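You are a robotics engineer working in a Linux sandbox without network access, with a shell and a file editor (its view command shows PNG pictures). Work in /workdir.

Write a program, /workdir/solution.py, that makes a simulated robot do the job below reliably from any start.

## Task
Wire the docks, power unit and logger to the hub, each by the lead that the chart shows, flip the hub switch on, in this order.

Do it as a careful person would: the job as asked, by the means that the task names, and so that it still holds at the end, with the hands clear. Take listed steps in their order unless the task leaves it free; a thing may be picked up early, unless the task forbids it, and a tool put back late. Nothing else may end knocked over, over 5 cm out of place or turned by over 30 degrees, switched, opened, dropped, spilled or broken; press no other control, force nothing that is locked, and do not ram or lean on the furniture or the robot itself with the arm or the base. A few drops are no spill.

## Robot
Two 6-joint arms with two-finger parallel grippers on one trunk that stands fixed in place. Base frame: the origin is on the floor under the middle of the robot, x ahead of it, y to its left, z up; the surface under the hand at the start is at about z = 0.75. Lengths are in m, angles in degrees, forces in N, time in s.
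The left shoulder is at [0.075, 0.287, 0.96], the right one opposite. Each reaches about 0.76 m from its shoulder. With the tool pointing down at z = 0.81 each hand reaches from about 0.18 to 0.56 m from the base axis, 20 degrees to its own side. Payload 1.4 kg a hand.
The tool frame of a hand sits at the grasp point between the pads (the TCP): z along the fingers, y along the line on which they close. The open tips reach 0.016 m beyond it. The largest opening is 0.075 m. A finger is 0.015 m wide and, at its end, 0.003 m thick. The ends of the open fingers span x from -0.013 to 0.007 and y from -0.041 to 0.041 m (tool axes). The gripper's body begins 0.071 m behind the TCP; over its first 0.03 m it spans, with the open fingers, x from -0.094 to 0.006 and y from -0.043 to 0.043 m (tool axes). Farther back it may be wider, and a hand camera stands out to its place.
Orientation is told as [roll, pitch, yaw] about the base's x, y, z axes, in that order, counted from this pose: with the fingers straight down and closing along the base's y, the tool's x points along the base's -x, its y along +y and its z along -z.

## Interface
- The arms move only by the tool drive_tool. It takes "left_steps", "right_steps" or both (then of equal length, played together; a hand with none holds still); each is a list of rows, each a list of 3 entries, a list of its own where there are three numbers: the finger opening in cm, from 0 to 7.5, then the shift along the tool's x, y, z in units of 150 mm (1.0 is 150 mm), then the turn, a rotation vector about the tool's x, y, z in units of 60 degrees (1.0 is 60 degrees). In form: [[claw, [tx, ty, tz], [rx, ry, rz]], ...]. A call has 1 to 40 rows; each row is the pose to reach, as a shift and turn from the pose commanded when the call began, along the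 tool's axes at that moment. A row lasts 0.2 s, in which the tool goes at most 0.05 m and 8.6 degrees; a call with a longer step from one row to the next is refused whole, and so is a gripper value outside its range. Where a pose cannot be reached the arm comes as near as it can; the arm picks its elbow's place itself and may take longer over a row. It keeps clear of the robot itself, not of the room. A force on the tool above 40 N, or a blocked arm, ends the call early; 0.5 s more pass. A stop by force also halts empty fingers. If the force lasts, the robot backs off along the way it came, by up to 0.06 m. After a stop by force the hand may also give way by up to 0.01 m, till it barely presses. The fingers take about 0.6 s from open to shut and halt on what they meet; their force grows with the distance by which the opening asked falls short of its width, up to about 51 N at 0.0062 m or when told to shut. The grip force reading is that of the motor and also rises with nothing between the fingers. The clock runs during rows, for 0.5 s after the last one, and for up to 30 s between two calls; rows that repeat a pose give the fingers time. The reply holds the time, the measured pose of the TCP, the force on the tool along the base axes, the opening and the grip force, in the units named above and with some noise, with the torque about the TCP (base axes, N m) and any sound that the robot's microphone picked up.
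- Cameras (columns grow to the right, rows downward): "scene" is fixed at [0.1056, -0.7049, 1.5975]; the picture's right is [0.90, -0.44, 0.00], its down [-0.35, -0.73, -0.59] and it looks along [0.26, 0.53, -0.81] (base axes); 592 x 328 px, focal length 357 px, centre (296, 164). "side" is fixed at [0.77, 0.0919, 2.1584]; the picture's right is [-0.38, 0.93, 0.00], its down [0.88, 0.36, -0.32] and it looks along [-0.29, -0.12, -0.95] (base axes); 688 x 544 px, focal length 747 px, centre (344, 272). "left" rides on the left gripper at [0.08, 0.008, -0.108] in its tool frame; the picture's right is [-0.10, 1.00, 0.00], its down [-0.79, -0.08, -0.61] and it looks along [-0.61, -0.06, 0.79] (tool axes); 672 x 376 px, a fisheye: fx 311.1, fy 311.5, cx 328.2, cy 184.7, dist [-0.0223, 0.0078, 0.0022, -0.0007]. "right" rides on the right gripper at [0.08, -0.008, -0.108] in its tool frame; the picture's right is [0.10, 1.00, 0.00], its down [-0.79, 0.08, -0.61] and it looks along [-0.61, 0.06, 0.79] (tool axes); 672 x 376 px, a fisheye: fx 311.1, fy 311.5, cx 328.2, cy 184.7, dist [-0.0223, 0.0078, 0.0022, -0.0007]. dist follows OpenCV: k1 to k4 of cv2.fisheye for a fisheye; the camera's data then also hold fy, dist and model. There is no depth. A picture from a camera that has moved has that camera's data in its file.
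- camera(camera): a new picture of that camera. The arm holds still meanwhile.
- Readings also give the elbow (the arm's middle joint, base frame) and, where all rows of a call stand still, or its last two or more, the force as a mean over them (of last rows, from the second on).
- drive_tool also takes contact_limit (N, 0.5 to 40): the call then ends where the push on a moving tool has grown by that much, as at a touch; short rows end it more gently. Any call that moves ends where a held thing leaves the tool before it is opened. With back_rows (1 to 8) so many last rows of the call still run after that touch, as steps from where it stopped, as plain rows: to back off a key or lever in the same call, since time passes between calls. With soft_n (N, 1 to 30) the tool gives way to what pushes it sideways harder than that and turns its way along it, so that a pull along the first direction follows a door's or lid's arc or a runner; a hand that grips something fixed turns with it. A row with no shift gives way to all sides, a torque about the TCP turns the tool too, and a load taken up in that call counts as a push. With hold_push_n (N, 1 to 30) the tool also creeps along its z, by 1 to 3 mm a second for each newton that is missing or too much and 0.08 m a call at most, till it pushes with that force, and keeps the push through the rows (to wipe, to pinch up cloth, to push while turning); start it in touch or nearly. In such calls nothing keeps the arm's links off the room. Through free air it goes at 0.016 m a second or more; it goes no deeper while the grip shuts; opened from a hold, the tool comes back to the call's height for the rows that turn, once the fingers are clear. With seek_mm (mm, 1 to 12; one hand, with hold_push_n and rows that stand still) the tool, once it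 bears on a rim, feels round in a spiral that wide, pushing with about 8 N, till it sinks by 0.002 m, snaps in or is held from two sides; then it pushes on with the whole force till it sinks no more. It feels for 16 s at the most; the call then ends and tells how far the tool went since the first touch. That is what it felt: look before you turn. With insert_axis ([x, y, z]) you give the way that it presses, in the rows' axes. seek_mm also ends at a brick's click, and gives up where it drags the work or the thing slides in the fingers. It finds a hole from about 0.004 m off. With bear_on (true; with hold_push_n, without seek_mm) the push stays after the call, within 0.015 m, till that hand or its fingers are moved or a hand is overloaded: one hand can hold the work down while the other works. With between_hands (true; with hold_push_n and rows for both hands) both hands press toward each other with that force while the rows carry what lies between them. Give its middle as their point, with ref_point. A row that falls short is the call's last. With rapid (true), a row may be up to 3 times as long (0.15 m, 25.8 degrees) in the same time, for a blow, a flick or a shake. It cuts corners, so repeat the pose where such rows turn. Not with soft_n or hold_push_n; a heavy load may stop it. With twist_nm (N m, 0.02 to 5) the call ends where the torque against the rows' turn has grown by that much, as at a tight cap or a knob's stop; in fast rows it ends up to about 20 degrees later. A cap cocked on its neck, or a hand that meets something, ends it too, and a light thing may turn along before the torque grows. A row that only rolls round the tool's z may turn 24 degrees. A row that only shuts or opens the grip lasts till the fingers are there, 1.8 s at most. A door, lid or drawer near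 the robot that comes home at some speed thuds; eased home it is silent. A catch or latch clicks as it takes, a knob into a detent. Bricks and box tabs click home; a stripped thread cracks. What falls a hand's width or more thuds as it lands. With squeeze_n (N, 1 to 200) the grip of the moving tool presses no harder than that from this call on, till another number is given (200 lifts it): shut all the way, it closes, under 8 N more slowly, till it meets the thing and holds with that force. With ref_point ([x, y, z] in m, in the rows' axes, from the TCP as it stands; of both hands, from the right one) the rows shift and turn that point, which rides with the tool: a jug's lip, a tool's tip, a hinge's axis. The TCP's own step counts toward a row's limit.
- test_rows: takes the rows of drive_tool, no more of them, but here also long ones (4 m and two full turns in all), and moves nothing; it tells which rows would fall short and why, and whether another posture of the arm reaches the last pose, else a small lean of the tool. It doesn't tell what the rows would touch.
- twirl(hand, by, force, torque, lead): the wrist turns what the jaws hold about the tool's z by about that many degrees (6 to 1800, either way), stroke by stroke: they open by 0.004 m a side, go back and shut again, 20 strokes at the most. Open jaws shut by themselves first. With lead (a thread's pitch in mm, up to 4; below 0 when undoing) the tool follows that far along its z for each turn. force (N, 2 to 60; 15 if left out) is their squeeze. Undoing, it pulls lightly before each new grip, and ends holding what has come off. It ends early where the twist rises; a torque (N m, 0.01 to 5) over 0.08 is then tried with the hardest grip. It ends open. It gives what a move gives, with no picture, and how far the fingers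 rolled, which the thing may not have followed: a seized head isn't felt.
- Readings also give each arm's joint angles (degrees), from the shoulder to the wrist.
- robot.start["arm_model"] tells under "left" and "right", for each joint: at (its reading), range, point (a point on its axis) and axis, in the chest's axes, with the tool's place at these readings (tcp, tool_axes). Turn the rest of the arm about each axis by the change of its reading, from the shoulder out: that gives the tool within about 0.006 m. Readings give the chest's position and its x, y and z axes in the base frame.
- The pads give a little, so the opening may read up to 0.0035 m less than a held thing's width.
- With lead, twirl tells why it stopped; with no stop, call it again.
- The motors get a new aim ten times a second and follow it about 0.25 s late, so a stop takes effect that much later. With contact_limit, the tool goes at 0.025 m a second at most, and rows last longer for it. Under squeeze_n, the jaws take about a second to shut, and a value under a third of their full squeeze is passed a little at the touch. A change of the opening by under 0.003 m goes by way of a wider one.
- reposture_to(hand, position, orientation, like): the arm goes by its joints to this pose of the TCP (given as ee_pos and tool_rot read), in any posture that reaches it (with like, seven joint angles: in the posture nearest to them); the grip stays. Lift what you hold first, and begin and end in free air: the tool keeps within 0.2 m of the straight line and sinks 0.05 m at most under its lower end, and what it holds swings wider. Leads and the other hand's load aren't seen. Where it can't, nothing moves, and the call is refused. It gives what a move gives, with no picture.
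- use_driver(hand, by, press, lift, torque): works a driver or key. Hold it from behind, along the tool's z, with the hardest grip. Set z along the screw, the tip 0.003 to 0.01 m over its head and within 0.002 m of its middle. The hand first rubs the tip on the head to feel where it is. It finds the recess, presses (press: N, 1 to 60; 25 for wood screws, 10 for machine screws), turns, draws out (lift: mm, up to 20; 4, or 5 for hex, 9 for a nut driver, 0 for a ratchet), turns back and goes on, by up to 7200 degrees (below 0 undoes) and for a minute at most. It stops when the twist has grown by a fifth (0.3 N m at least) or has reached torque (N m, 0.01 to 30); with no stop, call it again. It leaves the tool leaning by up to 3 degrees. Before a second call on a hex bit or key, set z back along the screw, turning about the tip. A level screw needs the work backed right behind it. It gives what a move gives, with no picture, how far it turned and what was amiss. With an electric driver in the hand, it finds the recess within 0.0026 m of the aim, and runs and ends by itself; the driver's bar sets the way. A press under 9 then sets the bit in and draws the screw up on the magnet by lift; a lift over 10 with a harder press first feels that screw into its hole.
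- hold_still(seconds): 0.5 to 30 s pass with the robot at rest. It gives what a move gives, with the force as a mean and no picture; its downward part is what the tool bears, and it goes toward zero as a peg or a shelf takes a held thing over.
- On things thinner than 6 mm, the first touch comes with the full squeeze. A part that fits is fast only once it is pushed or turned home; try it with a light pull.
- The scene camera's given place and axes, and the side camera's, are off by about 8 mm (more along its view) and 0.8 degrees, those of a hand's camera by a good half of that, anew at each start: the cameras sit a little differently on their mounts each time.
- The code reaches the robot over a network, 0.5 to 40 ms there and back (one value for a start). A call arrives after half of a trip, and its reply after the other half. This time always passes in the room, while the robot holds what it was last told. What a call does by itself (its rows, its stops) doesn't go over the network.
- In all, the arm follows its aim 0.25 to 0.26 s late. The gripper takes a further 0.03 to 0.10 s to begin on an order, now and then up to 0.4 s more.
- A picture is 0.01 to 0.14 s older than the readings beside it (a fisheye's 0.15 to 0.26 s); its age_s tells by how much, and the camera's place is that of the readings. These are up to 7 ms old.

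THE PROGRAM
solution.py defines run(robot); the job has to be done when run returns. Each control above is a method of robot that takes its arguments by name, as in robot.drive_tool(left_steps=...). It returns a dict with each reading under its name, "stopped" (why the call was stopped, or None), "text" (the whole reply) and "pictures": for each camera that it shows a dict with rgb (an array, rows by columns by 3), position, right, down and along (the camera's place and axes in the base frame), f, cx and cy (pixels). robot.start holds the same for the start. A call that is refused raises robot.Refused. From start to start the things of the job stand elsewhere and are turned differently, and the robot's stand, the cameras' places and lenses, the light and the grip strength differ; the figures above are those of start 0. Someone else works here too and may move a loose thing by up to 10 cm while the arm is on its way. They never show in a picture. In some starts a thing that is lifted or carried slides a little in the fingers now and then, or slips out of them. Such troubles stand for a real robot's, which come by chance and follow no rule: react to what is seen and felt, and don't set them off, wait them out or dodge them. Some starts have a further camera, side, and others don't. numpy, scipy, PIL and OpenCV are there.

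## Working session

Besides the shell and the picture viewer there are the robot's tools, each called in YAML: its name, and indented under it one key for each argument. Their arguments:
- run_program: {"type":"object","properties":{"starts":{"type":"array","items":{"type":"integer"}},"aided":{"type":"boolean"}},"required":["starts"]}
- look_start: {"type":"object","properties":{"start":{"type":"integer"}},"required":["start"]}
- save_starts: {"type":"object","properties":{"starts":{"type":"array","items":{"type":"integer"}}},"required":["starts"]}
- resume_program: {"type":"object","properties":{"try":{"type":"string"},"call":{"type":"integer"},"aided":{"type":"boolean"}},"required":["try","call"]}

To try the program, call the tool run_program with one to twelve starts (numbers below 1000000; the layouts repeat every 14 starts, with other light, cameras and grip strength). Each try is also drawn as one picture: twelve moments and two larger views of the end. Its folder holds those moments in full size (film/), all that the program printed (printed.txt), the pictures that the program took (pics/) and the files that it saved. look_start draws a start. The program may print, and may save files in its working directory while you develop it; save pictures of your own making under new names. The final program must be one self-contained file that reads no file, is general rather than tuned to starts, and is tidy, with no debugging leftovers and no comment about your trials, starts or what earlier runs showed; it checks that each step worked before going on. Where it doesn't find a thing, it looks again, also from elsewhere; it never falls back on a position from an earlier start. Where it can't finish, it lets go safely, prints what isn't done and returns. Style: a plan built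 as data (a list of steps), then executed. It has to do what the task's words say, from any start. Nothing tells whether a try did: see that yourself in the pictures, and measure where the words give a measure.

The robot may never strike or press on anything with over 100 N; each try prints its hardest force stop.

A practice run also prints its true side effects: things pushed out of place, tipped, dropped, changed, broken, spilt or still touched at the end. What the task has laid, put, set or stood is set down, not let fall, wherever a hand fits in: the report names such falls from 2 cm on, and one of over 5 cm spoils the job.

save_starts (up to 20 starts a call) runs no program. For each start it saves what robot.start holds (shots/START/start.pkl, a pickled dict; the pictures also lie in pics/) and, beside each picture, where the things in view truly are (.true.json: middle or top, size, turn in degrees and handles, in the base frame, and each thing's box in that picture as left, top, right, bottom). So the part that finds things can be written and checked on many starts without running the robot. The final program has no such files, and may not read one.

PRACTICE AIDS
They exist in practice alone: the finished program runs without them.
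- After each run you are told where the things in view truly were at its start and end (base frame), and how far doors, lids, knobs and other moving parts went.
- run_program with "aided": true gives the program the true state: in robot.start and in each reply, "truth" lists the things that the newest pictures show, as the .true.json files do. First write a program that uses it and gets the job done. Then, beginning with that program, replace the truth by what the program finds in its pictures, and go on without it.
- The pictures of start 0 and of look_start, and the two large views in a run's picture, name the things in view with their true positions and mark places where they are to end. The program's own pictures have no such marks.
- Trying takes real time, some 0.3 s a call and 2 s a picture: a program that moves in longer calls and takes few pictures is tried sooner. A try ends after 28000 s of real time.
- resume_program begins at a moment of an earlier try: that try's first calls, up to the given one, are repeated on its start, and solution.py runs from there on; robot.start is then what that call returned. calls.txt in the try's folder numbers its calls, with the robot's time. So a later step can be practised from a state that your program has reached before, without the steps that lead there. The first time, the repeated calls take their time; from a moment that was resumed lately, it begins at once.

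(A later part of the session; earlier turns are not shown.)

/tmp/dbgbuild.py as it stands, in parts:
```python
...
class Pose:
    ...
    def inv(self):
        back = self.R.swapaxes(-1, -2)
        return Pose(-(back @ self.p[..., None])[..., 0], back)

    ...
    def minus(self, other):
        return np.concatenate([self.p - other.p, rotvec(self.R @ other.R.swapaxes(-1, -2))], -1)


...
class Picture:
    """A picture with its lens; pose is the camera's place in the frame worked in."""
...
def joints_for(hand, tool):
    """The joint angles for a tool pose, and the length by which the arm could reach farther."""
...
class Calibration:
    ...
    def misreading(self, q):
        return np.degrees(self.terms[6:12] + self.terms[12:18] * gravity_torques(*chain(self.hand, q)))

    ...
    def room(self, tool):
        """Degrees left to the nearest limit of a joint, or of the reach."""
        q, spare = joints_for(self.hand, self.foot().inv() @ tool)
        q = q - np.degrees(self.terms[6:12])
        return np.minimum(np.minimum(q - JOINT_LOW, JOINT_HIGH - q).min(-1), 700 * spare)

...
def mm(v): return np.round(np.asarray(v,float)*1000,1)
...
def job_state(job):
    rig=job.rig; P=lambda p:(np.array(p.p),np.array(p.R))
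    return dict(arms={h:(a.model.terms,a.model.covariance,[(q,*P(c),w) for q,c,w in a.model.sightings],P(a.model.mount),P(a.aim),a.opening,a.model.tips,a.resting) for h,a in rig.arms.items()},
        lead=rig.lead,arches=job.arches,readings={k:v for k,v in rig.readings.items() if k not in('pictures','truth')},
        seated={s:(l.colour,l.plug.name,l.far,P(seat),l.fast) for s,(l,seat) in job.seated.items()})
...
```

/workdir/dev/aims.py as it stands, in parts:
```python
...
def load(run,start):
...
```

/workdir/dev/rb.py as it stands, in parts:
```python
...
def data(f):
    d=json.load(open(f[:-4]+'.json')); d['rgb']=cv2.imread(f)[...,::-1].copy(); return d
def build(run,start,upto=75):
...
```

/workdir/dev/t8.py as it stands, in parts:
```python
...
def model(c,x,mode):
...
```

```bash
cd /workdir; sed -n 420,790p src/g_job.py; cat src/dbg.py
```

```text
    def note_obstacles(self):
        rig, plugs = self.rig, self.seated.values()
        boxes = [[*seat.p[:2] - load.plug.size / 2, 0, *seat.p[:2] + load.plug.size / 2, seat.p[2] - CORD_END[2]]
                 for load, seat in plugs]
        rig.boxes = np.vstack([FIXTURES, *boxes])
        rig.paints = FIXTURE_PAINT + [[load.colour] for load, _ in plugs]
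        rig.cords = np.vstack([NOWHERE, *self.arches.values()])
        rig.spans = np.array([rig.spans[0]] + [[seat @ CORD_END for load, seat in plugs if load.colour == colour]
                                               for colour in self.arches])

    def forget(self, socket):
        """Notes that this socket is empty again."""
        print(f"The socket '{socket}' is empty again.")
        self.arches.pop(self.seated.pop(socket)[0].colour, None)
        self.note_obstacles()

    def take_seated(self, socket):
        """Grips the plug in this socket so that it can be pressed home. Returns the arm, or None if it is gone."""
        (load, seat), grips = self.seated[socket], self.planner.grips
        costs = {arm: self.planner.seating(arm, load.plug, seat, grips) + weakness(load.plug, grips)
                 for arm in self.arms.values()}
        arm = min(costs, key=lambda arm: costs[arm].min())
        if not np.isfinite(costs[arm].min()):
            raise Trouble(f"no hand can take the plug in '{socket}'")
        grip = grips[np.unravel_index(costs[arm].argmin(), costs[arm].shape)]
        tool, width = seat @ grip, float(grip_gap(load.plug, grip))
        note('unplug', socket, arm.hand, round(costs[arm].min(), 1))  #D
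        arm.other.rest()
        arm.opening = width + PLAY
        arm.travel(tool.backed(STAND_OFF))
        arm.failures.append((arm.model.joints(tool), 25))
        show('take', [View(arm.look(), load.colour, seat.p)], load.plug, seat, seat)  #D
        arm.look()
        arm.settle(tool.backed(0.025), 0.0012, tries=3)
        arm.settle(tool, 0.001, 0.5, tries=2)
        gap = arm.grip(0, rows=4)
        note('gap in socket', mm(gap), arm.reading('grasp_force'))  #D
        if gap + PAD_GIVE < width - 0.001 or arm.reading("grasp_force") < 20:
            self.release(arm)
            return None
        pinched(load.plug, grip.inv(), gap)
        arm.failures.pop()
        return arm

    def unplug(self, socket):
        """Takes a plug out of its socket again, and returns it as a load."""
        (seated, seat), arm, pops = self.seated[socket], self.take_seated(socket), self.rig.pops
        load = Load(self.rig, seated.colour, seated.plug, [socket])
        if arm:
            tool = arm.model.tool(arm.aim_q - arm.sag)
            arm.drive([arm.pressing(tool.shifted(height * Z), PAD, force * Z) + arm.sag
                       for height, force in ((0.001, 3), (0.003, 6), (0.006, 8), (0.012, 8), (0.025, 6), (0.04, 0))])
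            glance(self.rig, 'unplugged')  #D
            if self.rig.pops == pops and arm.gap < 0.002:
                raise Trouble(f"the fingers slid off the plug in '{socket}'")
            self.rig.pops = max(self.rig.pops - 1, pops)
        self.forget(socket)
        load.spot, load.far = seat.p * [1, 1, 0], seated.far
        if arm:
            load.pose, arm.load = pinched(load.plug, tool.inv() @ seat, arm.gap)[0], load
            self.lay_out(arm)
        return load

    def lay_out(self, arm):
        """Lifts the lead until it hangs free of the others, and lets its far end down in the open."""
        load, socket = arm.load, SOCKETS[arm.load.socket]
        aside = np.sqrt(0.24 ** 2 - (socket[0] + 0.14) ** 2)
        far = min((np.array([-0.14, socket[1] + side * aside, 0]) for side in (1, -1)),
                  key=lambda far: norm(far - load.far) + (abs(far[1]) > 0.33))
        turns = Rotation.random(4000, random_state=RANDOM).as_matrix()
        plugs = Pose(far + 0.33 * Z + 0.06 * turns[..., 2], turns)
        tools = plugs @ load.pose.inv()
        lowered = tools.shifted(-0.06 * Z)
        costs = (self.planner.hold_cost(arm, tools) + cramp(arm.model.room(lowered))
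                 + 3 * np.maximum(-plugs.z[:, 2], 0) + 2 * tools.z[:, 2] - 2 * plugs.z @ unit(socket - far)
                 + 0.005 * np.abs(arm.model.joints(tools) - arm.q).max(-1))
        note('lay out', mm(load.far), mm(far), round(costs.min(), 1), plugs.z[costs.argmin()].round(2))  #D
        if np.isfinite(costs.min()):
            arm.other.rest()
            arm.travel(tools[costs.argmin()])
            self.rig.call("hold_still", seconds=1.5)
            glance(self.rig, 'hanging')  #D
            load.far, load.twist = far, 0.0
            arm.slide(lowered[costs.argmin()])

    def lay_down(self, arm):
        """Sets the plug down in front of the hub, so that a loose lead lies straight and far from the table's edge."""
        load, count = arm.load, 3000
        tools = Pose(RANDOM.uniform([-0.17, -0.3, 0], [-0.09, 0.3, 0], (count, 3)),
                     tool_axes(RANDOM.uniform(-180, 180, count), RANDOM.uniform(-35, 50, count)))
        lowest = (tools @ load.pose @ load.plug.corners)[..., 2].min(1)
        tools = above_table(tools.shifted((0.007 - lowest)[:, None] * Z), arm.gap + PLAY)
        plugs = tools @ load.pose
        costs = (self.planner.hold_cost_near(arm, tools, arm.gap + PLAY) + load.strain(plugs.shifted(0.04 * Z))
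                 + 3 * np.abs(plugs.z[:, 2]) + 2 * dot(plugs.z, unit(load.far - plugs.p))
                 + 5 * norm(tools.p - arm.pose.p))
        if not load.fast:
            tails = plugs @ (-CORD * Z)
            astray = norm(np.maximum(np.abs(tails[:, :2] + [0.12, 0]) - [0.04, 0.42], 0))
            costs += 5 * norm(tails - load.far) + 60 * astray
        tool = tools[costs.argmin()]
        note('lay down', desc(plugs[costs.argmin()]), round(costs.min(), 1))  #D
        if not np.isfinite(costs.min()):
            raise Trouble(f"there is no place to set the {load.colour} plug down")
        arm.other.rest()
        arm.travel(tool.backed(STAND_OFF))
        arm.slide(tool)
        arm.load = None
        arm.grip(arm.gap + PLAY)
        arm.slide(tool.backed(STAND_OFF))

    def get_clear(self):
        """After trouble: opens the empty hands, and takes both away from what they are near."""
        for arm in sorted(self.arms.values(), key=lambda arm: arm.load is not None):
            if arm.load and arm.grip(0) < 0.001:
                arm.load = None
            if not arm.load and arm.opening < 0.005:
                arm.grip(min(max(arm.gap + PLAY, 0.02), OPEN))
            ways = [arm.pose.backed(0.05), arm.pose.shifted(0.04 * Z), arm.pose.backed(0.02)][bool(arm.load):]
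            for way in ways if arm.nearness(arm.q) > 3 else []:
                with suppress(Trouble):
                    if arm.model.room(way) > 1:
                        arm.slide(way)
                        break

    def empty_hands(self):
        """Sets down what a hand holds."""
        for _ in range(3):
            self.get_clear()
            with suppress(Trouble):
                return self.holder and self.lay_down(self.holder)

    def advance(self, arm, setbacks):
        """Takes the plug in hand one move nearer to its socket, or sets it down if it sits badly."""
        load = arm.load
        fits = load.plug.misfit(arm.gap).min() < 0.0018 and load.moves < 9 and setbacks < 4
        load.moves += 1
        if fits and load.suspect:
            load.suspect, load.doubt, sights = False, 2, []
            self.watch(arm, sights)
            self.measure(arm, sights)
        move = fits and self.planner.plan(load, arm.pose @ load.pose, arm)
        if not move:
            self.lay_down(arm)
        elif move["passes"]:
            self.hand_over(arm, move["passes"][0])
        else:
            self.insert(arm, move["seat"])

    def plug_in(self, load, leniency):
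        """Brings one end of a lead into its socket, trying again after trouble."""
        setbacks = picks = searches = 0
        while load.socket not in self.seated:
            if setbacks > 7 or not self.holder and (picks == 5 or searches > (not load.fast)):
                raise Trouble(f"the {load.colour} plug did not get into '{load.socket}'")
            try:
                if self.holder:
                    self.advance(self.holder, setbacks)
                    continue
                setbacks, picks = 0, picks + 1
                self.pick(load, leniency + 0.05 * searches)
                if not load.fast:
                    self.lay_out(self.holder)
            except SETBACKS as trouble:
                print(f"Setback: {trouble}.")
                note('TROUBLE', why())  #D
                glance(self.rig, 'trouble')  #D
                self.get_clear()
                setbacks, searches = setbacks + 1, searches + isinstance(trouble, Lost)

    def sureness(self, socket):
        """How well a plug is seen in this socket: above zero it seems to be there."""
        (load, seat), seen, sharpness = self.seated[socket], [], []
        points = seat.p + np.array([[0.004], [0.014], [0.024]]) * Z

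        def plainly(sights):
            return (4 * self.in_plain_view(load.colour, points, sights) - 5 * np.maximum(-sights[:, 2] - 0.6, 0)
                    - 3 * staleness(sights, seen))

        while len(seen) < 2 and not np.sum(sharpness) > 0.6:
            picture = self.look_at(points[1], 0.22, plainly)
            seen.append(points[1] - picture.pose.p)
            view = View(picture, load.colour, points[1] + 0.02 * unit(-seen[-1]))
            sharpness.append(view.agreement(load.plug, seat)[1])
            note('seated?', socket, np.round(sharpness, 2), np.round(view.agreement(load.plug, seat)[0], 2))  #D
            show('sure', [view], load.plug, seat, seat)  #D
        return np.mean(sharpness) - (0.37 if load.colour == "white" else 0.45)

    def press_home(self, socket):
        """Grips the plug in this socket and presses it. Returns whether it had come out, or was loose."""
        arm = self.take_seated(socket)
        if not arm:
            self.forget(socket)
            return True
        tool = arm.model.tool(arm.aim_q - arm.sag)
        said = arm.drive([arm.pressing(tool.shifted(-0.00025 * force * Z), PAD, -force * Z) + arm.sag
                          for force in (3, 6, 10, 13, 13, 13)], pressing=True)
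        self.release(arm)
        print(f"The plug in '{socket}'", "was loose and is home again." if "snap" in said else "is firm.")
        return "snap" in said

    def check_plugs(self):
        """Accounts for the plugs that were heard to come out, by trying those ill seen, small, or near the noise."""
        sureness = {socket: (self.sureness(socket) - 0.1 * (load.plug is USB_C)
                             + 0.8 * min(norm(seat.p - self.rig.popped_at), 0.25))
                    for socket, (load, seat) in self.seated.items() if self.rig.pops}
        note('sureness', {s: round(v, 2) for s, v in sureness.items()}) if sureness else 0  #D
        for socket in sorted(sureness, key=sureness.get)[:self.rig.pops + 5]:
            try:
                if self.rig.pops and self.press_home(socket):
                    self.rig.pops -= 1
            except SETBACKS:
                note('TROUBLE', why())  #D
                self.get_clear()
                if self.sureness(socket) < -0.03:
                    self.forget(socket)
                    self.rig.pops -= 1
        self.rig.pops = 0

    def next_load(self, undone, failures):
        """The plug to see to next. After every second failure that is the lead's other one, even if it is seated."""
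        ends = [end for end in undone if end[0] == undone[0][0]]
        colour, plug, _ = ends[failures % len(ends)]
        load = Load(self.rig, colour, plug, [socket for _, kind, socket in ends if kind is plug])
        for socket, (mate, seat) in self.seated.items():
            if mate.colour == colour and failures % 2:
                return self.unplug(socket)
            if mate.colour == colour:
                load.spot = (SOCKETS[load.socket] if mate.fast else mate.far) * [1, 1, 0]
                load.far, load.fast = seat @ CORD_END, True
        return load

    def wire(self, colour, *ends):
        """Joins two sockets by a lead."""
        self.ends += [(colour, plug, socket) for plug, socket in ends]
        self.mend()

    def mend(self):
        """Puts in every plug that is due and is not in its socket, including those that come out meanwhile."""
        failures = 0
        for _ in range(16):
            try:
                self.check_plugs()
                undone = [end for end in self.ends if end[2] not in self.seated]
                if not undone:
                    return
                note('-----', *[getattr(a, 'name', a) for a in undone[0]], failures > 0)  #D
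                self.plug_in(self.next_load(undone, failures), 0.04 * (failures > 1))
                failures = 0
                for arm in self.arms.values():
                    arm.failures.clear()
                save_state(self)  #D
            except SETBACKS:
                note('STUCK', why())  #D
                failures += 1
                self.empty_hands()
                if self.holder or failures > 5:
                    raise
        raise Trouble("plugs keep coming out")

    def find_knob(self, seen):
        """The middle of the top of the switch's knob. seen lists the lines of sight along which it was hidden."""
        target = KNOB_ON - KNOB_TRAVEL / 2
        picture = self.look_at(target, 0.2, lambda sights: 4 * sights @ [0.5, 0, -0.85] - 3 * staleness(sights, seen))
        spots = KNOB_ON + 0.001 * np.array([[x, y, 0] for x in range(-19, 7) for y in range(-4, 5)])
        inside = RANDOM.uniform([-0.0065, -0.007, -0.013], [0.0065, 0.007, 0], (400, 3))
        match = picture.sample(picture.project(spots[:, None] + inside), picture.likeness("orange")).mean(1)
        note('knob', mm(spots[match.argmax()]), match.max().round(2), picture.quality)  #D
        if match.max() < max(0.45 - 0.06 * len(seen), 0.2):
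            seen.append(target - picture.pose.p)
            raise Trouble("the switch was not seen")
        return spots[match.argmax()]

    def slide_knob(self, knob, way, force):
        """Takes the knob between two fingers and slides it this far along x."""
        turns = tool_axes(RANDOM.uniform(-12, 12, 300), RANDOM.uniform(25, 50, 300))
        tools, opening = Pose(knob + 0.001 * Z - turns @ PAD, turns), KNOB[4] - KNOB[1] + 0.01
        costs = {arm: self.planner.hold_cost_near(arm, tools, opening) + np.abs(tools.y[:, 0]) * 20
                 + arm.crowding(arm.model.joints(tools.shifted(way * X))) for arm in self.arms.values()}
        arm = min(costs, key=lambda arm: costs[arm].min())
        tool = tools[costs[arm].argmin()]
        note('slide', arm.hand, costs[arm].min().round(1), tool.z.round(2))  #D
        if not np.isfinite(costs[arm].min()):
            raise Trouble("no hand can get at the switch")
        arm.other.rest()
        arm.opening = opening
        arm.travel(tool.backed(STAND_OFF))
        arm.settle(tool.backed(0.02), 0.0015, tries=3)
        arm.settle(tool, 0.0015, 0.5, tries=2)
        if arm.grip(0) < 0.008:
            raise Trouble("the fingers missed the switch")
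        ahead = np.sign(way) * X
        stroke = way * X + 0.002 * ahead
        arm.drive([arm.pressing(tool.shifted(share * stroke), PAD, share ** 0.5 * force * ahead) + arm.sag
                   for share in (0.1, 0.25, 0.4, 0.55, 0.7, 0.85, 1, 1)], pressing=True)
        note('slid', mm(arm.gap), tw(arm.pose.minus(tool)), arm.reading('force'))  #D
        glance(self.rig, 'switch')  #D
        self.release(arm)

    def set_switch(self, goal):
        """Slides the knob until it is seen at this end of its travel."""
        slides, seen = 0, []
        for _ in range(10):
            try:
                knob = self.find_knob(seen)
                way = goal[0] - knob[0]
                if way * np.sign(goal[0] - KNOB_ON[0] + KNOB_TRAVEL[0] / 2) < (0.0018 if slides < 2 else 0.0035):
                    return
                slides += 1
                self.slide_knob(knob, way, min(2 + 2 * slides, 12))
            except SETBACKS:
                note('TROUBLE', why())  #D
                self.get_clear()
        raise Trouble("the switch could not be set")

    def switch_on(self):
        """Ends with the switch on and the hands clear. If that pulls a plug out, it is put back with the switch off."""
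        for _ in range(3):
            self.withdraw()
            self.mend()
            self.set_switch(KNOB_ON)
            self.withdraw()
            if not self.rig.pops:
                return
            self.set_switch(KNOB_ON - KNOB_TRAVEL)
        raise Trouble("plugs keep coming out")

    def withdraw(self):
        """Takes both hands, empty, out of the way."""
        self.empty_hands()
        for arm in [*self.arms.values()] * 3:
            with suppress(Trouble):
                arm.rest()

    def let_go_safely(self):
        """Ends a job that cannot be finished: sets down or lets go of what is held, and withdraws."""
        with suppress(*SETBACKS):
            self.empty_hands()
            if self.holder:
                self.holder.grip(OPEN / 2)
                self.holder.load = None
            self.withdraw()


PLAN = [
    ("calibrate",),
    ("wire", "yellow", (USB_A, "2"), (USB_C, "yellow dock")),
    ("wire", "green", (USB_A, "3"), (USB_C, "green dock")),
    ("wire", "red", (USB_A, "1"), (USB_C, "red dock")),
    ("wire", "blue", (USB_A, "4"), (USB_C, "blue dock")),
    ("wire", "black", (BARREL, "POWER"), (BARREL, "power unit")),
    ("wire", "white", (USB_B, "DATA"), (USB_B, "logger")),
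    ("switch_on",),
]


def run(robot):
    job = Job(robot)
    for index, (step, *arguments) in enumerate(PLAN):
        try:
            getattr(job, step)(*arguments)
        except Exception as trouble:
            job.let_go_safely()
            print(f"Stopped: {trouble}. Not done:", ", ".join(" ".join(left[:2]) for left in PLAN[index:]))
            print("Sockets still empty:", ", ".join(socket for socket in SOCKETS if socket not in job.seated) or "none")
            return
    print("All six leads snapped in at both ends, and the switch is on.")
# ---- development aids
import pickle, os, time, glob, traceback
np.set_printoptions(precision=4,suppress=True,linewidth=250)
cv2.setNumThreads(1)
COUNT=[0]; T0=time.time(); GLANCE=[True]; SHOWS=[0]
_call=Rig.call
def _logged(self,name,**a):
    if COUNT[0]>3300: raise SystemExit
    r=_call(self,name,**a); COUNT[0]+=1
    if not isinstance(self.robot,Fake):
        with open('log.pkl','ab') as f: pickle.dump((COUNT[0],name,a,{k:v for k,v in r.items() if k!='pictures' or name=='camera'}),f)
        if name=='test_rows' and 'short' in r['text']: note('   test:',extra(r)[:160])
        if name!='camera' and name!='test_rows' and extra(r).strip(' |'): note('   robot:',extra(r)[:300])
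    return r
Rig.call=_logged
class Fake:
    Refused=KeyError
    def __init__(s,start): s.start=pickle.load(open(f'/workdir/shots/{start}/start.pkl','rb')) if isinstance(start,int) else start
    def camera(s,camera): return s.next
def extra(r): return ' | '.join(l for l in r['text'].split('\n') if not l.startswith(('left_','right_','chest','clock','stops so far')) and 'joints allow' not in l)
def why():
    import sys; e=sys.exc_info()[1]; return e if isinstance(e,Trouble) else 'BUG '+traceback.format_exc()[-900:]
def mm(v): return np.round(np.asarray(v,float)*1000,1)
def tw(v): return f'{mm(v[:3])}mm {np.round(np.degrees(v[3:]),1)}deg'
def desc(P): return f'{mm(P@MIDDLE)} yaw {np.degrees(np.arctan2(-P.z[0],P.z[1])):.1f} dip {-np.degrees(np.arcsin(P.z[2])):.1f} roll {np.degrees(np.arcsin(P.x[2])):.1f}'
def note(*a):
    with open('notes.txt','a') as f: print(f'[{COUNT[0]} {time.time()-T0:.0f}s]',*[str(x).replace('np.float64','').replace('np.float32','').replace('np.int64','') for x in a],file=f)
def draw_plug(im,pic,cam,plug,pose,sc=1,off=(0,0),col=(0,255,255)):
    eye=pose.inv()@cam.p
    for (a,b,n1,n2),cr in zip(plug.edges,plug.crease):
        f1,f2=(eye-a)@n1>0,(eye-a)@n2>0
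        if f1!=f2 or (f1 and cr):
            px=(pic.project(pose@np.array([a,b]),cam)-off+.5)*sc-.5
            cv2.line(im,*[tuple(np.rint(p*8).astype(int).tolist()) for p in px],col,1,cv2.LINE_AA,3)
def crop_plug(pic,cam,plug,pose,half=55,sc=2,raw=False):
    c=np.rint(pic.project(pose@MIDDLE,cam)).astype(int).clip(-50,750); off=c-half
    im=cv2.warpAffine(pic.rgb[...,::-1],np.float32([[sc,0,(-off[0]+.5)*sc-.5],[0,sc,(-off[1]+.5)*sc-.5]]),(2*half*sc,)*2,flags=cv2.INTER_CUBIC)
    if not raw: draw_plug(im,pic,cam,plug,pose,sc,off,(255,0,255))
    return im
_vinit=View.__init__
def _vi(self,picture,colour,place,origin=Pose(),slack=0.0007,in_hand=False):
    _vinit(self,picture,colour,place,origin,slack,in_hand); self.args=(colour,place,(np.array(origin.p),np.array(origin.R)),slack)
View.__init__=_vi
_pinit=Picture.__init__
def _pi(self,data): _pinit(self,data); self.data={k:v for k,v in data.items()}
Picture.__init__=_pi
def show(name,views,plug,pose,guess):
    os.makedirs('show',exist_ok=True); SHOWS[0]+=1; P=lambda p:(np.array(p.p),np.array(p.R))
    pickle.dump(([(v.picture.data,P(v.picture.pose),v.picture.depth.astype(np.float16),v.picture.behind[v.args[0]],v.args) for v in views],plug.name,P(pose),P(guess)),open(f'show/{COUNT[0]:04d}_{SHOWS[0]:03d}_{name}.pkl','wb'))
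    im=np.hstack([crop_plug(v.picture,v.camera,plug,pose) for v in views])
    cv2.putText(im,f'{COUNT[0]} {name}',(2,12),0,0.45,(255,255,255),1); cv2.imwrite(f'show/{COUNT[0]:04d}_{SHOWS[0]:03d}_{name}.png',im)
def glance(rig,name):
    if not GLANCE[0]: return
    os.makedirs('glance',exist_ok=True)
    im=rig.call('camera',camera='scene')['pictures']['scene']['rgb'][...,::-1].copy()
    cv2.putText(im,f'{COUNT[0]} {name}',(2,12),0,0.45,(0,255,255),1); cv2.imwrite(f'glance/{COUNT[0]:04d}_{name}.png',im)
def job_state(job):
    rig=job.rig; P=lambda p:(np.array(p.p),np.array(p.R))
    return dict(arms={h:(a.model.terms,a.model.covariance,[(q,*P(c),w) for q,c,w in a.model.sightings],P(a.model.mount),P(a.aim),a.opening,a.model.tips,a.resting) for h,a in rig.arms.items()},
        lead=rig.lead,arches=job.arches,readings={k:v for k,v in rig.readings.items() if k not in('pictures','truth')},
        seated={s:(l.colour,l.plug.name,l.far,P(seat),l.fast) for s,(l,seat) in job.seated.items()})
def save_state(job):
    job.rig.call('hold_still',seconds=0.5); pickle.dump(job_state(job),open(f'state_{len(job.seated)}_{COUNT[0]}.pkl','wb'))
    if len(job.seated)>=UNTIL[0]: raise SystemExit
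PLUGS={p.name:p for p in (USB_A,USB_B,USB_C,BARREL)}
UNTIL=[99]
def restore(job,name,planner=True):
    d=pickle.load(open(name,'rb')); rig=job.rig
    for h,(t,c,s,mount,aim,op,tips,resting) in d['arms'].items():
        a=rig.arms[h]; a.aim,a.opening,a.resting=Pose(*aim),op,resting
        m=a.model=Calibration(h,Pose(*mount)); m.terms,m.covariance,m.tips=t,c,tips
        m.sightings=[(q,Pose(cp,cR),w) for q,cp,cR,w in s]
    rig.readings.update(d['readings'])
    if planner: job.planner=Planner(rig)
    rig.lead,job.arches=d.get('lead',NOWHERE),d.get('arches',{})
    for s,(c,n,far,seat,*fast) in d['seated'].items():
        l=Load(rig,c,PLUGS[n],[s]); l.far=far; l.fast=bool(fast and fast[0]); job.seated[s]=l,Pose(*seat)
    job.note_obstacles()
def develop(robot,steps=range(99),resume=None,until=99):
    job=Job(robot); UNTIL[0]=until
    if resume:
        f=glob.glob(f'/workdir/runs/{resume[0]}/state_*_{resume[1]}.pkl')[0]; restore(job,f); COUNT[0]=resume[1]
    for k in steps:
        if k>=len(PLAN): break
        step,*arguments=PLAN[k]; note('=====',k,step,*arguments[:1])
        try:
            getattr(job,step)(*arguments)
            if k==0: save_state(job)
        except SystemExit: break
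        except Exception as e:
            note('FAILED',traceback.format_exc()[-1200:] if not isinstance(e,Trouble) else e); print('failed at',k,e); glance(job.rig,'failed'); job.rig.lead=NOWHERE
            job.ends=[e for e in job.ends if e[2] in job.seated]
            try: job.empty_hands()
            except Exception as e: note('FAILED again',e)
        if job.holder: break
    import resource; print('seated',len(job.seated),'calls',COUNT[0],'time',round(time.time()-T0),'cpu',round(time.process_time()),'MB',resource.getrusage(0).ru_maxrss//1024)
_jinit=Job.__init__
def _ji(self,robot):
    if 'left' not in robot.start.get('pictures',{}): robot.start['pictures']=Fake(0).start['pictures']
    _jinit(self,robot)
Job.__init__=_ji
```

```bash
cd /workdir/dev; cat aims.py; cat rb.py; cat c1.py | head -40; ls ../runs | tail -20; ls ../runs/041_start104 | head; sed -n 2170,2215p ../runs/041_start104/calls.txt | cut -c1-200
```

```text
import sys; sys.path.insert(0,'/workdir/dev')
from rb import *
def read(r,h): return S.Pose(r[h+'_ee_pos'],Rotation.from_euler("xyz",r[h+"_tool_rot"],degrees=True).as_matrix()@S.DOWN)
def walk(d):
    f=open(d,'rb'); aim={}; out=[]
    while True:
        try: n,name,a,r=pickle.load(f)
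        except EOFError: break
        if name!='drive_tool': continue
        for h in S.HANDS:
            if h+'_steps' in a:
                if h not in aim: aim[h]=None
                if aim[h] is None:
                    aim[h]=read(r,h) if False else START[h]
                rows=a[h+'_steps']; P=[aim[h]@S.Pose(0.15*np.array(w[1]),S.spin(np.radians(60*np.array(w[2])))) for w in rows]
                aim[h]=read(r,h) if r['stopped'] else P[-1]
                out.append((n,h,S.Pose.join(P),read(r,h),np.delete(r[h+'_joint angles'],2),r))
            elif h not in aim: START[h]=read(r,h)
    return out
START={}
def load(run,start):
    d=f'/workdir/runs/{run}_start{start}'
    for h in S.HANDS:
        j=json.load(open(f'{d}/pics/000_{h}.json')); j['rgb']=np.zeros((376,672,3),np.uint8)
        START[h]=S.Picture(j).given
    # mount from a shot of the same start
    st=S.Fake(int(start)).start
    for h in S.HANDS: START[h]=read(st,h)
    return walk(d+'/log.pkl')
if __name__=='__main__':
    run,start,a,b=sys.argv[1:5]
    for n,h,P,R,j,r in load(run,start):
        if int(a)<=n<=int(b):
            q,sp=S.joints_for(h,P)
            print(n,h,len(P),'cmd',q[-1].round(1),'minq3',q[:,2].min().round(1),'meas-cmd',(j-q[-1]).round(1),S.mm(R.p-P.p[-1]),r[h+'_force'],S.extra(r)[:80])
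# rebuild the calibration of a try that has no log, from its pictures
import sys,glob,json,os,pickle,cv2,numpy as np,importlib.util,tempfile
os.system("cd /workdir/src; cat [a-z]_*.py dbg.py > /tmp/dbgbuild.py")
os.chdir(tempfile.mkdtemp())
spec=importlib.util.spec_from_file_location('s','/tmp/dbgbuild.py'); S=importlib.util.module_from_spec(spec); spec.loader.exec_module(S)
from scipy.spatial.transform import Rotation
def data(f):
    d=json.load(open(f[:-4]+'.json')); d['rgb']=cv2.imread(f)[...,::-1].copy(); return d
def build(run,start,upto=75):
    robot=S.Fake(start); job=S.Job(robot)
    fs=sorted(glob.glob(f'/workdir/runs/{run}_start{start}/pics/*.png'),key=lambda f:int(os.path.basename(f).split('_')[0]))
    def look(f):
        hand=f[:-4].split('_')[-1]; arm=job.arms[hand]; d=data(f)
        tool=S.Picture(d).given@arm.model.mount.inv()
        job.rig.readings[hand+'_ee_pos']=tool.p; job.rig.readings[hand+'_tool_rot']=Rotation.from_matrix(tool.R@S.DOWN).as_euler('xyz',degrees=True)
        arm.aim=arm.read
        robot.next={'pictures':{hand:d},'text':''}; return arm,arm.look()
    for f in fs:
        n=int(os.path.basename(f).split('_')[0])
        if 0<n<=upto: look(f)
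    return job,lambda n:look([f for f in fs if int(os.path.basename(f).split('_')[0])==n][0])
from ed import *
A,F,G='e_arm','f_plan','g_job'
def rep(f,a,b):
    p=f'/workdir/src/{f}.py'; s=open(p).read(); assert s.count(a)==1,(f,s.count(a),a); open(p,'w').write(s.replace(a,b))
def span(f,a,b,new):
    p=f'/workdir/src/{f}.py'; s=open(p).read(); assert s.count(a)==1,(f,a); i=s.index(a); j=s.index(b,i) if b else len(s); open(p,'w').write(s[:i]+new+s[j:])
if __name__=='__main__':
    rep(A,'OPEN = 0.075\n','LEDGE = TRUNK[:1] + [0, 0, 0, 0.04, 0, 0.025]  # what the trunk may hide from a camera\nOPEN = 0.075\n')
    rep(A,'hidden(base @ targets - 0.03 * X, base @ (tools @ LENS), TRUNK)','hidden(base @ targets, base @ (tools @ LENS), LEDGE)')
    rep(A,'box_solid(*TRUNK[0])','box_solid(*LEDGE[0])')
    # the thicket
    rep(A,'''        return cost + sum(3 * np.exp''','''        cost = cost + 6 * self.rig.thicket(middles[..., self.HOOKS, :]).max(-1)
        return cost + sum(3 * np.exp''')
    rep(A,'''    BULKY =''','''    HOOKS = [0, 5, 13]  # the balls of the fingertips and the camera
    BULKY =''')
    span(A,'    def way_out(self):','    def back_off(self):','''    def way_out(self):
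        """Postures that draw the empty fingers back along their own line, out of any loop of a lead, as far as there is room."""
        backs = np.linspace(0, 0.16, 9)
        lifts = np.repeat([0, 0.4, 1], 5)[:, None]
        leans = np.tile([0 * X, X, -X, Y, -Y], (3, 1))[:, None]
        ways = self.model.tool(self.aim_q).backed(backs).shifted((lifts * np.maximum(backs - 0.04, 0))[..., None] * Z)
        ways = ways @ Pose(R=spin(3.5 * backs[:, None] * leans))
        q = self.model.joints(ways)
        near, crowd = self.nearness(q), self.crowding(q)
        free = (self.model.room(ways) > 1) & (near < max(near[0, 0], 3) + 0.5) & (crowd < crowd[0, 0] + 3)
        caught = 0.6 * self.rig.thicket(ways.p) + np.maximum(0.11 - ball_distance(ways.p, self.rig.lead, 0), 0)
        costs = np.where(np.cumprod(free | (backs == 0), 1), caught + 0.01 * backs + 0.015 * (lifts + norm(leans)), np.inf)
        way, end = np.unravel_index(costs.argmin(), costs.shape)
        note(self.hand, 'way out', way, end, mm(caught[way, [0, end]]))  #D
        return q[way, 1:end + 1]

''')
    rep(A,'''        self.pops = 0  # how many''','''        self.spans = NOWHERE[None, [0, 0]] * [[1], [-1]]  # both ends of each standing lead
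        self.pops = 0  # how many''')
    rep(A,'''    def call(self, name, **arguments):''','''    def thicket(self, points):
        """How deep these points are in the space that the standing leads could reach."""
        return np.maximum(CORD + 0.01 - norm(points[..., None, None, :] - self.spans).sum(-1).min(-1), 0)

    def call(self, name, **arguments):''')
    rep(A,'''            before = self.load and self.twist()
038_start32
038_start33
038_start34
038_start41
038_start50
039_start31
041_start100
041_start101
041_start102
041_start103
041_start104
041_start105
041_start106
042_start100
042_start106
043_start100
043_start106
044_start100
044_start106
047_start104
calls.txt
film
film.png
pics
printed.txt
solution.py
2170 2430.8 s drive_tool
2171 2430.8 s test_rows
2172 2431.7 s drive_tool
2173 2431.8 s test_rows
2174 2433.1 s drive_tool
2175 2433.1 s test_rows
2176 2434.0 s drive_tool
2177 2435.6 s drive_tool
2178 2437.1 s drive_tool
2179 2437.1 s test_rows
2180 2440.3 s drive_tool
2181 2440.3 s test_rows
2182 2441.5 s drive_tool
2183 2442.6 s drive_tool
2184 2442.6 s test_rows
2185 2443.5 s drive_tool
2186 2443.6 s test_rows
2187 2445.4 s drive_tool
2188 2445.5 s test_rows
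2189 2446.8 s drive_tool
2190 2446.9 s test_rows
2191 2450.7 s drive_tool
2192 2450.8 s test_rows
2193 2455.3 s drive_tool
2194 2455.4 s camera
2195 2456.1 s test_rows
2196 2458.0 s drive_tool
2197 2458.0 s camera
2198 2458.6 s test_rows
2199 2459.3 s drive_tool
2200 2459.5 s test_rows
2201 2463.9 s drive_tool
2202 2464.0 s test_rows
2203 2464.1 s test_rows
2204 2464.3 s test_rows
2205 2464.4 s test_rows
2206 2464.4 s test_rows
2207 2464.6 s test_rows
2208 2464.7 s test_rows
2209 2464.8 s test_rows
2210 2465.0 s test_rows
2211 2465.1 s test_rows
2212 2465.3 s test_rows
2213 2465.5 s test_rows
2214 2465.6 s test_rows
2215 2465.7 s test_rows
```

```bash
cd /workdir; cat solution.py; cat runs/041_start104/printed.txt | cut -c1-220 | tail -40
```

```text
import numpy as np
def run(robot):
    print(robot.start["text"])
    print(robot.hold_still(seconds=1)["text"])
    for cam in ("scene", "side", "right"):
        robot.camera(camera=cam)
    for shift in ([0,0,0],[0,0,-0.1],[0,0,0.1],[0.1,0,0],[-0.1,0,0],[0,0.1,0],[0,-0.1,0]):
        print(shift, robot.test_rows(right_steps=[[2.5, shift, [0,0,0]]])["text"][:500])
The socket '4' is empty again.
Plugged the blue lead into '4'.
Setback: the fingers are 13.9 mm apart, which does not fit the plug.
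Setback: something holds the hand back.
Setback: something holds the hand back.
Setback: the blue lead's USB-C plug was not found.
The socket '4' is empty again.
Plugged the blue lead into '4'.
Setback: something holds the hand back.
Setback: something holds the hand back.
Setback: something holds the hand back.
Setback: the blue lead's USB-C plug was not found.
The socket '4' is empty again.
Plugged the blue lead into '4'.
Plugged the blue lead into 'blue dock'.
Plugged the black lead into 'POWER'.
Plugged the black lead into 'power unit'.
Setback: there is no room on the plug for the other hand.
Setback: the white plug did not go into 'DATA'.
Setback: the white plug did not go into 'DATA'.
Setback: the white plug did not go into 'DATA'.
Setback: the left arm has no free way.
Plugged the white lead into 'DATA'.
Setback: stopped in row 17 (right hand): the arm was blocked; the commanded pose is now the measured one.
Setback: the right arm has no free way.
Setback: the right arm has no free way.
Setback: the right arm has no free way.
Setback: the right arm has no free way.
Setback: the right arm has no free way.
Setback: the right arm has no free way.
Setback: the right arm has no free way.
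Setback: the right arm has no free way.
Setback: the right arm has no free way.
Setback: the right arm has no free way.
Setback: the right arm has no free way.
Setback: the right arm has no free way.
Setback: the right arm has no free way.
Setback: the right arm has no free way.
Stopped: the right arm has no free way. Not done: wire white, switch_on
Sockets still empty: logger
```

```bash
cd /workdir; cat runs/047_start104/printed.txt | cut -c1-600; ls runs/041_start104/pics | tail -12; cat dev/pics.py
```

```text
clock: 2463.9
left_ee_pos: [0.3016, 0.3302, 0.998]
left_tool_rot: [-0.8, -6.0, -2.3]
left_force: [-0.3, -0.2, -0.2]
left_moment: [0.01, 0.02, 0.02]
left_finger_gap: 0.027
left_grasp_force: 0.0
left_joint angles: [-6.7, -2.0, 0.0, 101.7, 74.5, 88.3, -9.0]
left_elbow: [0.0711, 0.3009, 1.2241]
right_ee_pos: [0.6439, -0.3884, 0.8112]
right_tool_rot: [-1.7, -29.8, -42.7]
right_force: [-4.5, 0.4, -3.7]
right_moment: [-0.01, 0.07, -0.01]
right_finger_gap: 0.0208
right_grasp_force: 0.0
right_joint angles: [-5.6, 84.7, 0.0, 5.2, 66.5, 108.9, 33.5]
right_elbow: [0.341, -0.3278, 0.985]
right joints allow a turn about the tool's z of: [0.0, 0.0]
chest position: [-0.0001, 0.0002, 0.9601]
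chest axes: [[1.0, 0.0, 0.0], [0.0, 1.0, 0.0], [0.0, 0.0, 1.0]]
stops so far: 11, the hardest at 53 N
stopped in row 17 (right hand): the arm was blocked; the commanded pose is now the measured one
clock: 2465.4
left_ee_pos: [0.3017, 0.3302, 0.998]
left_tool_rot: [-0.8, -6.0, -2.3]
left_force: [0.7, 0.5, 0.9]
left_mean force: [-0.06, 0.04, 0.02]
left_moment: [0.0, -0.01, 0.01]
left_finger_gap: 0.027
left_grasp_force: 0.1
left_joint angles: [-6.7, -2.0, 0.0, 101.7, 74.5, 88.3, -9.0]
left_elbow: [0.0711, 0.3009, 1.2241]
right_ee_pos: [0.6469, -0.3887, 0.8183]
right_tool_rot: [-0.9, -30.6, -43.1]
right_force: [-5.1, 0.0, -2.3]
right_mean force: [-3.92, 0.42, -2.22]
right_moment: [-0.03, 0.03, -0.02]
right_finger_gap: 0.0208
right_grasp_force: 0.1
right_joint angles: [-5.6, 84.4, 0.0, 4.3, 66.7, 108.8, 33.5]
right_elbow: [0.3411, -0.3283, 0.9858]
chest position: [-0.0001, 0.0002, 0.9601]
chest axes: [[1.0, 0.0, 0.0], [0.0, 1.0, 0.0], [0.0, 0.0, 1.0]]
stops so far: 11, the hardest at 53 N
[0, 0, 0] every row is in reach
[0, 0, -0.1] every row is in reach
[0, 0, 0.1] every row is in reach
[0.1, 0, 0] right hand would fall short: row 1 (row 1: joint 3 at its end (1 is at the shoulder); short by 0.011 m and 0.0 degrees; another posture of the arm reaches the last pose)
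[-0.1, 0, 0] right hand would fall short: row 1 (row 1: the arm is stretched; short by 0.013 m and 0.0 degrees; no clear posture reaches the last pose from here; it does with the tool turned by [-1.0, -14.0, 6.0] degrees about the base axes)
[0, 0.1, 0] right hand would fall short: row 1 (row 1: the arm is stretched; short by 0.01 m and 0.0 degrees; no clear posture reaches the last pose from here; it does with the tool turned by [-1.0, -14.0, 6.0] degrees about the base axes)
[0, -0.1, 0] right hand would fall short: row 1 (row 1: joint 3 at its end (1 is at the shoulder); short by 0.009 m and 0.0 degrees; another posture of the arm reaches the last pose)
969_right.json
969_right.png
974_right.json
974_right.png
977_right.json
977_right.png
983_right.json
983_right.png
986_right.json
986_right.png
993_left.json
993_left.png
import sys,glob,cv2,numpy as np
d=f'/workdir/runs/{sys.argv[1]}/pics'; ims=[]; cols=3
for n in sys.argv[2:]:
    f=glob.glob(f'{d}/{int(n):03d}_*.png')[0]; im=cv2.imread(f)[:,60:-60]; im=cv2.resize(im,(552,376)); cv2.putText(im,f.split('/')[-1],(3,16),0,0.6,(0,255,255),2); ims.append(im)
while len(ims)%cols: ims.append(ims[0]*0)
cv2.imwrite('/workdir/view/a.png',np.vstack([np.hstack(ims[i:i+cols]) for i in range(0,len(ims),cols)]))
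```

```bash
cd /workdir/dev; cat > el.py <<'E'
from rb import *
job,look=build('041',104)
arm=job.arms['right']
print('terms',np.degrees(arm.model.terms[6:12]).round(1),arm.model.terms[12:18].round(4),S.mm(arm.model.terms[18:21]))
for n in (969,974,977,983,986):
    d=data(glob.glob(f'/workdir/runs/041_start104/pics/{n}_right.png')[0])
    tool=S.Picture(d).given@arm.model.mount.inv()
    q,sp=S.joints_for('right',tool)
    true=arm.model.tool(q)
    print(n,tool.p.round(3),q.round(1),'spare',S.mm(sp),'room',arm.model.room(true).round(1),'misread',arm.model.misreading(q).round(1))
pickle.dump(S.job_state(job),open('/tmp/state104.pkl','wb'))
E
time python3 el.py
```

```text
terms [-0.2 -0.4  0.5  4.9 -0.8  0.1] [ 0.      0.0007  0.0014  0.0051  0.0019 -0.    ] [-53.1  68.6  -0.2]
969 [ 0.442 -0.306  0.845] [  3.8  16.1 121.2  17.9 112.8  53.4] spare 210.6 room 47.2 misread [-0.2 -0.1  0.9  5.  -0.8  0.1]
974 [ 0.374 -0.148  0.927] [23.3 29.1 80.4 72.8 89.6 18.4] spare 84.8 room 15.3 misread [-0.2  0.   0.9  4.8 -0.8  0.1]
977 [ 0.498 -0.355  0.834] [-18.4  56.9  59.4  70.3  70.4  48.7] spare 40.4 room 17.7 misread [-0.2  0.1  0.9  4.8 -0.8  0.1]
983 [ 0.543 -0.141  0.961] [ 10.2  41.5  56.1  70.   80.2 101. ] spare 34.8 room 17.0 misread [-0.2  0.1  0.9  5.  -0.8  0.1]
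986 [0.351 0.038 0.927] [39.  31.6 79.8 60.6 77.3 88.8] spare 83.4 room 27.3 misread [-0.2  0.   0.9  4.9 -0.8  0.1]
real	0m14.197s
user	0m13.706s
sys	0m0.681s
```

```bash
cd /workdir/dev; ls ../runs/041_start104/pics | grep png | sort -n | tail -8; sed -i 's/for n in (969,974,977,983,986):/for n in sorted(int(os.path.basename(f).split("_")[0]) for f in glob.glob("\/workdir\/runs\/041_start104\/pics\/*_right.png"))[-5:]:/' el.py; python3 el.py
```

```text
2200_left.png
2201_right.png
2214_right.png
2215_left.png
2222_right.png
2223_left.png
2267_right.png
2270_right.png
terms [-0.2 -0.4  0.5  4.9 -0.8  0.1] [ 0.      0.0007  0.0014  0.0051  0.0019 -0.    ] [-53.1  68.6  -0.2]
2201 [ 0.379 -0.267  0.921] [-15.4  15.8 110.5  49.   41.4 -15.9] spare 173.2 room 21.5 misread [-0.2 -0.1  0.9  4.9 -0.7  0.1]
2214 [ 0.39  -0.219  0.892] [ -7.   15.9 118.5  30.   42.9  -1.5] spare 200.9 room 23.0 misread [-0.2 -0.1  0.9  5.  -0.7  0.1]
2222 [ 0.534 -0.218  0.838] [ 11.2  30.  106.6   4.3  96.1   8. ] spare 160.4 room 63.9 misread [-0.2  0.   0.9  5.1 -0.8  0.1]
2267 [ 0.424 -0.444  0.928] [-35.9  32.6  80.6  71.   69.3  68. ] spare 85.2 room 17.1 misread [-0.2  0.   0.9  4.8 -0.8  0.1]
2270 [ 0.641 -0.408  0.843] [-19.4  79.3  13.8  75.1  72.3 105.2] spare -0.1 room 0.0 misread [-0.2  0.2  0.9  4.9 -0.8  0.1]
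```

```bash
cd /workdir/runs/041_start104; grep camera calls.txt | tail -10; grep -c camera calls.txt; ls pics/*.png | wc -l; cat pics/2270_right.json; echo; cat pics/2267_right.json; echo; tail -3 calls.txt; head -5 calls.txt
```

```text
2104 2362.5 s camera
2109 2372.2 s camera
2127 2388.2 s camera
2128 2388.3 s camera
2141 2401.6 s camera
2142 2401.7 s camera
2149 2410.3 s camera
2150 2410.4 s camera
2194 2455.4 s camera
2197 2458.0 s camera
253
257
{"position": [0.6424, -0.3636, 0.9699], "right": [0.8661, -0.476, 0.1525], "down": [-0.4992, -0.8088, 0.311], "along": [-0.0247, -0.3455, -0.9381], "f": 311.1, "cx": 328.2, "cy": 184.7, "fy": 311.5, "dist": [-0.0223, 0.0078, 0.0022, -0.0007], "model": "fisheye", "age_s": 0.206}
{"position": [0.4176, -0.4042, 1.0563], "right": [0.9791, -0.1771, 0.0992], "down": [-0.199, -0.9339, 0.2972], "along": [0.04, -0.3108, -0.9496], "f": 311.1, "cx": 328.2, "cy": 184.7, "fy": 311.5, "dist": [-0.0223, 0.0078, 0.0022, -0.0007], "model": "fisheye", "age_s": 0.205}
2270 2473.4 s test_rows
2271 2473.5 s test_rows
2272 2473.7 s test_rows
1 0.2 s test_rows
2 2.7 s drive_tool
3 2.8 s test_rows
4 4.5 s drive_tool
5 4.7 s test_rows
```

```bash
cd /workdir/dev; cat > off.py <<'E'
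from aims import *
for run,start in [('038',31),('038',33),('038',34),('037',36),('038',41),('038',50)]:
    try: L=load(run,start)
    except Exception as e: print(run,start,e); continue
    for h in S.HANDS:
        seg=[];segs=[];first=0
        for n,hh,P,R,j,r in L:
            if hh!=h: continue
            if r['stopped']:
                segs.append((first,n,seg,r['stopped'][:60])); seg=[]; first=n
            elif R.p[2]>0.93 and len(P)>3:
                seg.append(R.minus(P[-1]))
        segs.append((first,9999,seg,''))
        for a,b,seg,why in segs:
            if seg: print(run,start,h,a,b,len(seg),S.tw(np.median(seg,0)),'sd',S.tw(np.std(seg,0)),why)
            else: print(run,start,h,a,b,0,why)
E
time python3 off.py
```

```text
038 31 left 0 9999 42 [-0.5  0.2 -0.4]mm [ 0.1  0.1 -0. ]deg sd [0.7 0.7 1.4]mm [0.2 0.2 0.1]deg 
038 31 right 0 631 36 [-0.  -0.2 -0.2]mm [-0.   0.1  0. ]deg sd [0.8 0.8 1.5]mm [0.2 0.3 0.2]deg stopped in row 2 (right hand): the arm was blocked; the comm
038 31 right 631 9999 24 [ 4.8 -1.2 -2.3]mm [-0.4  1.2  0.8]deg sd [2.3 0.8 1.6]mm [0.1 0.2 0.1]deg 
038 33 left 0 9999 43 [-0.4 -0.1  0.1]mm [-0.  0. -0.]deg sd [4.9 5.9 7.4]mm [1.1 0.4 1.4]deg 
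038 33 right 0 9999 87 [-0.1  0.3 -0.7]mm [-0.  0.  0.]deg sd [0.8 0.8 1.6]mm [0.2 0.3 0.2]deg 
038 34 left 0 141 4 [ 1.8 -0.6  0.5]mm [-0.1  0.  -0.2]deg sd [1.  1.1 0.9]mm [0.1 0.1 0.2]deg stopped in row 2 (left hand): the arm was blocked; the comma
038 34 left 141 145 0 stopped in row 3 (left hand): the arm was blocked; the comma
038 34 left 145 230 1 [4.4 1.2 0.5]mm [ 0.4  1.  -0.4]deg sd [0. 0. 0.]mm [0. 0. 0.]deg stopped in row 3 (left hand): the arm was blocked; the comma
038 34 left 230 934 20 [ 1.6  1.5 -0.6]mm [ 0.4  1.5 -0.7]deg sd [2.8 0.9 2.9]mm [0.2 0.1 0.1]deg stopped in row 3 (left hand): the force on the tool passed i
038 34 left 934 9999 19 [ 0.4  0.6 -0.5]mm [0.1 0.  0.1]deg sd [0.7 0.7 1.4]mm [0.2 0.1 0.1]deg 
038 34 right 0 9999 58 [-0.8 -0.7 -0.4]mm [-0.3 -0.3 -0.2]deg sd [1.4 1.  1.6]mm [0.2 0.4 0.2]deg 
037 36 left 0 9999 92 [ 0.3  0.1 -0.7]mm [-0.1  0.  -0.1]deg sd [0.8 0.8 1.1]mm [0.2 0.2 0.2]deg 
037 36 right 0 9999 89 [ 0.3 -0.1 -0.5]mm [-0.1  0.1 -0.1]deg sd [0.8 0.9 1.1]mm [0.2 0.2 0.2]deg 
038 41 left 0 9999 47 [ 0.1 -0.  -0. ]mm [ 0.1  0.1 -0. ]deg sd [0.9 0.8 1.1]mm [0.2 0.2 0.2]deg 
038 41 right 0 9999 55 [ 0.2 -0.3 -0.2]mm [ 0.   0.1 -0.2]deg sd [0.9 0.8 1.5]mm [0.2 0.2 0.2]deg 
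038 50 left 0 9999 51 [-0.   0.2  0.1]mm [-0. -0. -0.]deg sd [0.9 1.  1.1]mm [0.2 0.2 0.2]deg 
038 50 right 0 9999 72 [-0.5 -0.1 -0.2]mm [-0.1  0.1 -0. ]deg sd [0.7 0.7 1.1]mm [0.2 0.2 0.1]deg 
real	0m4.618s
user	0m3.636s
sys	0m1.045s
```

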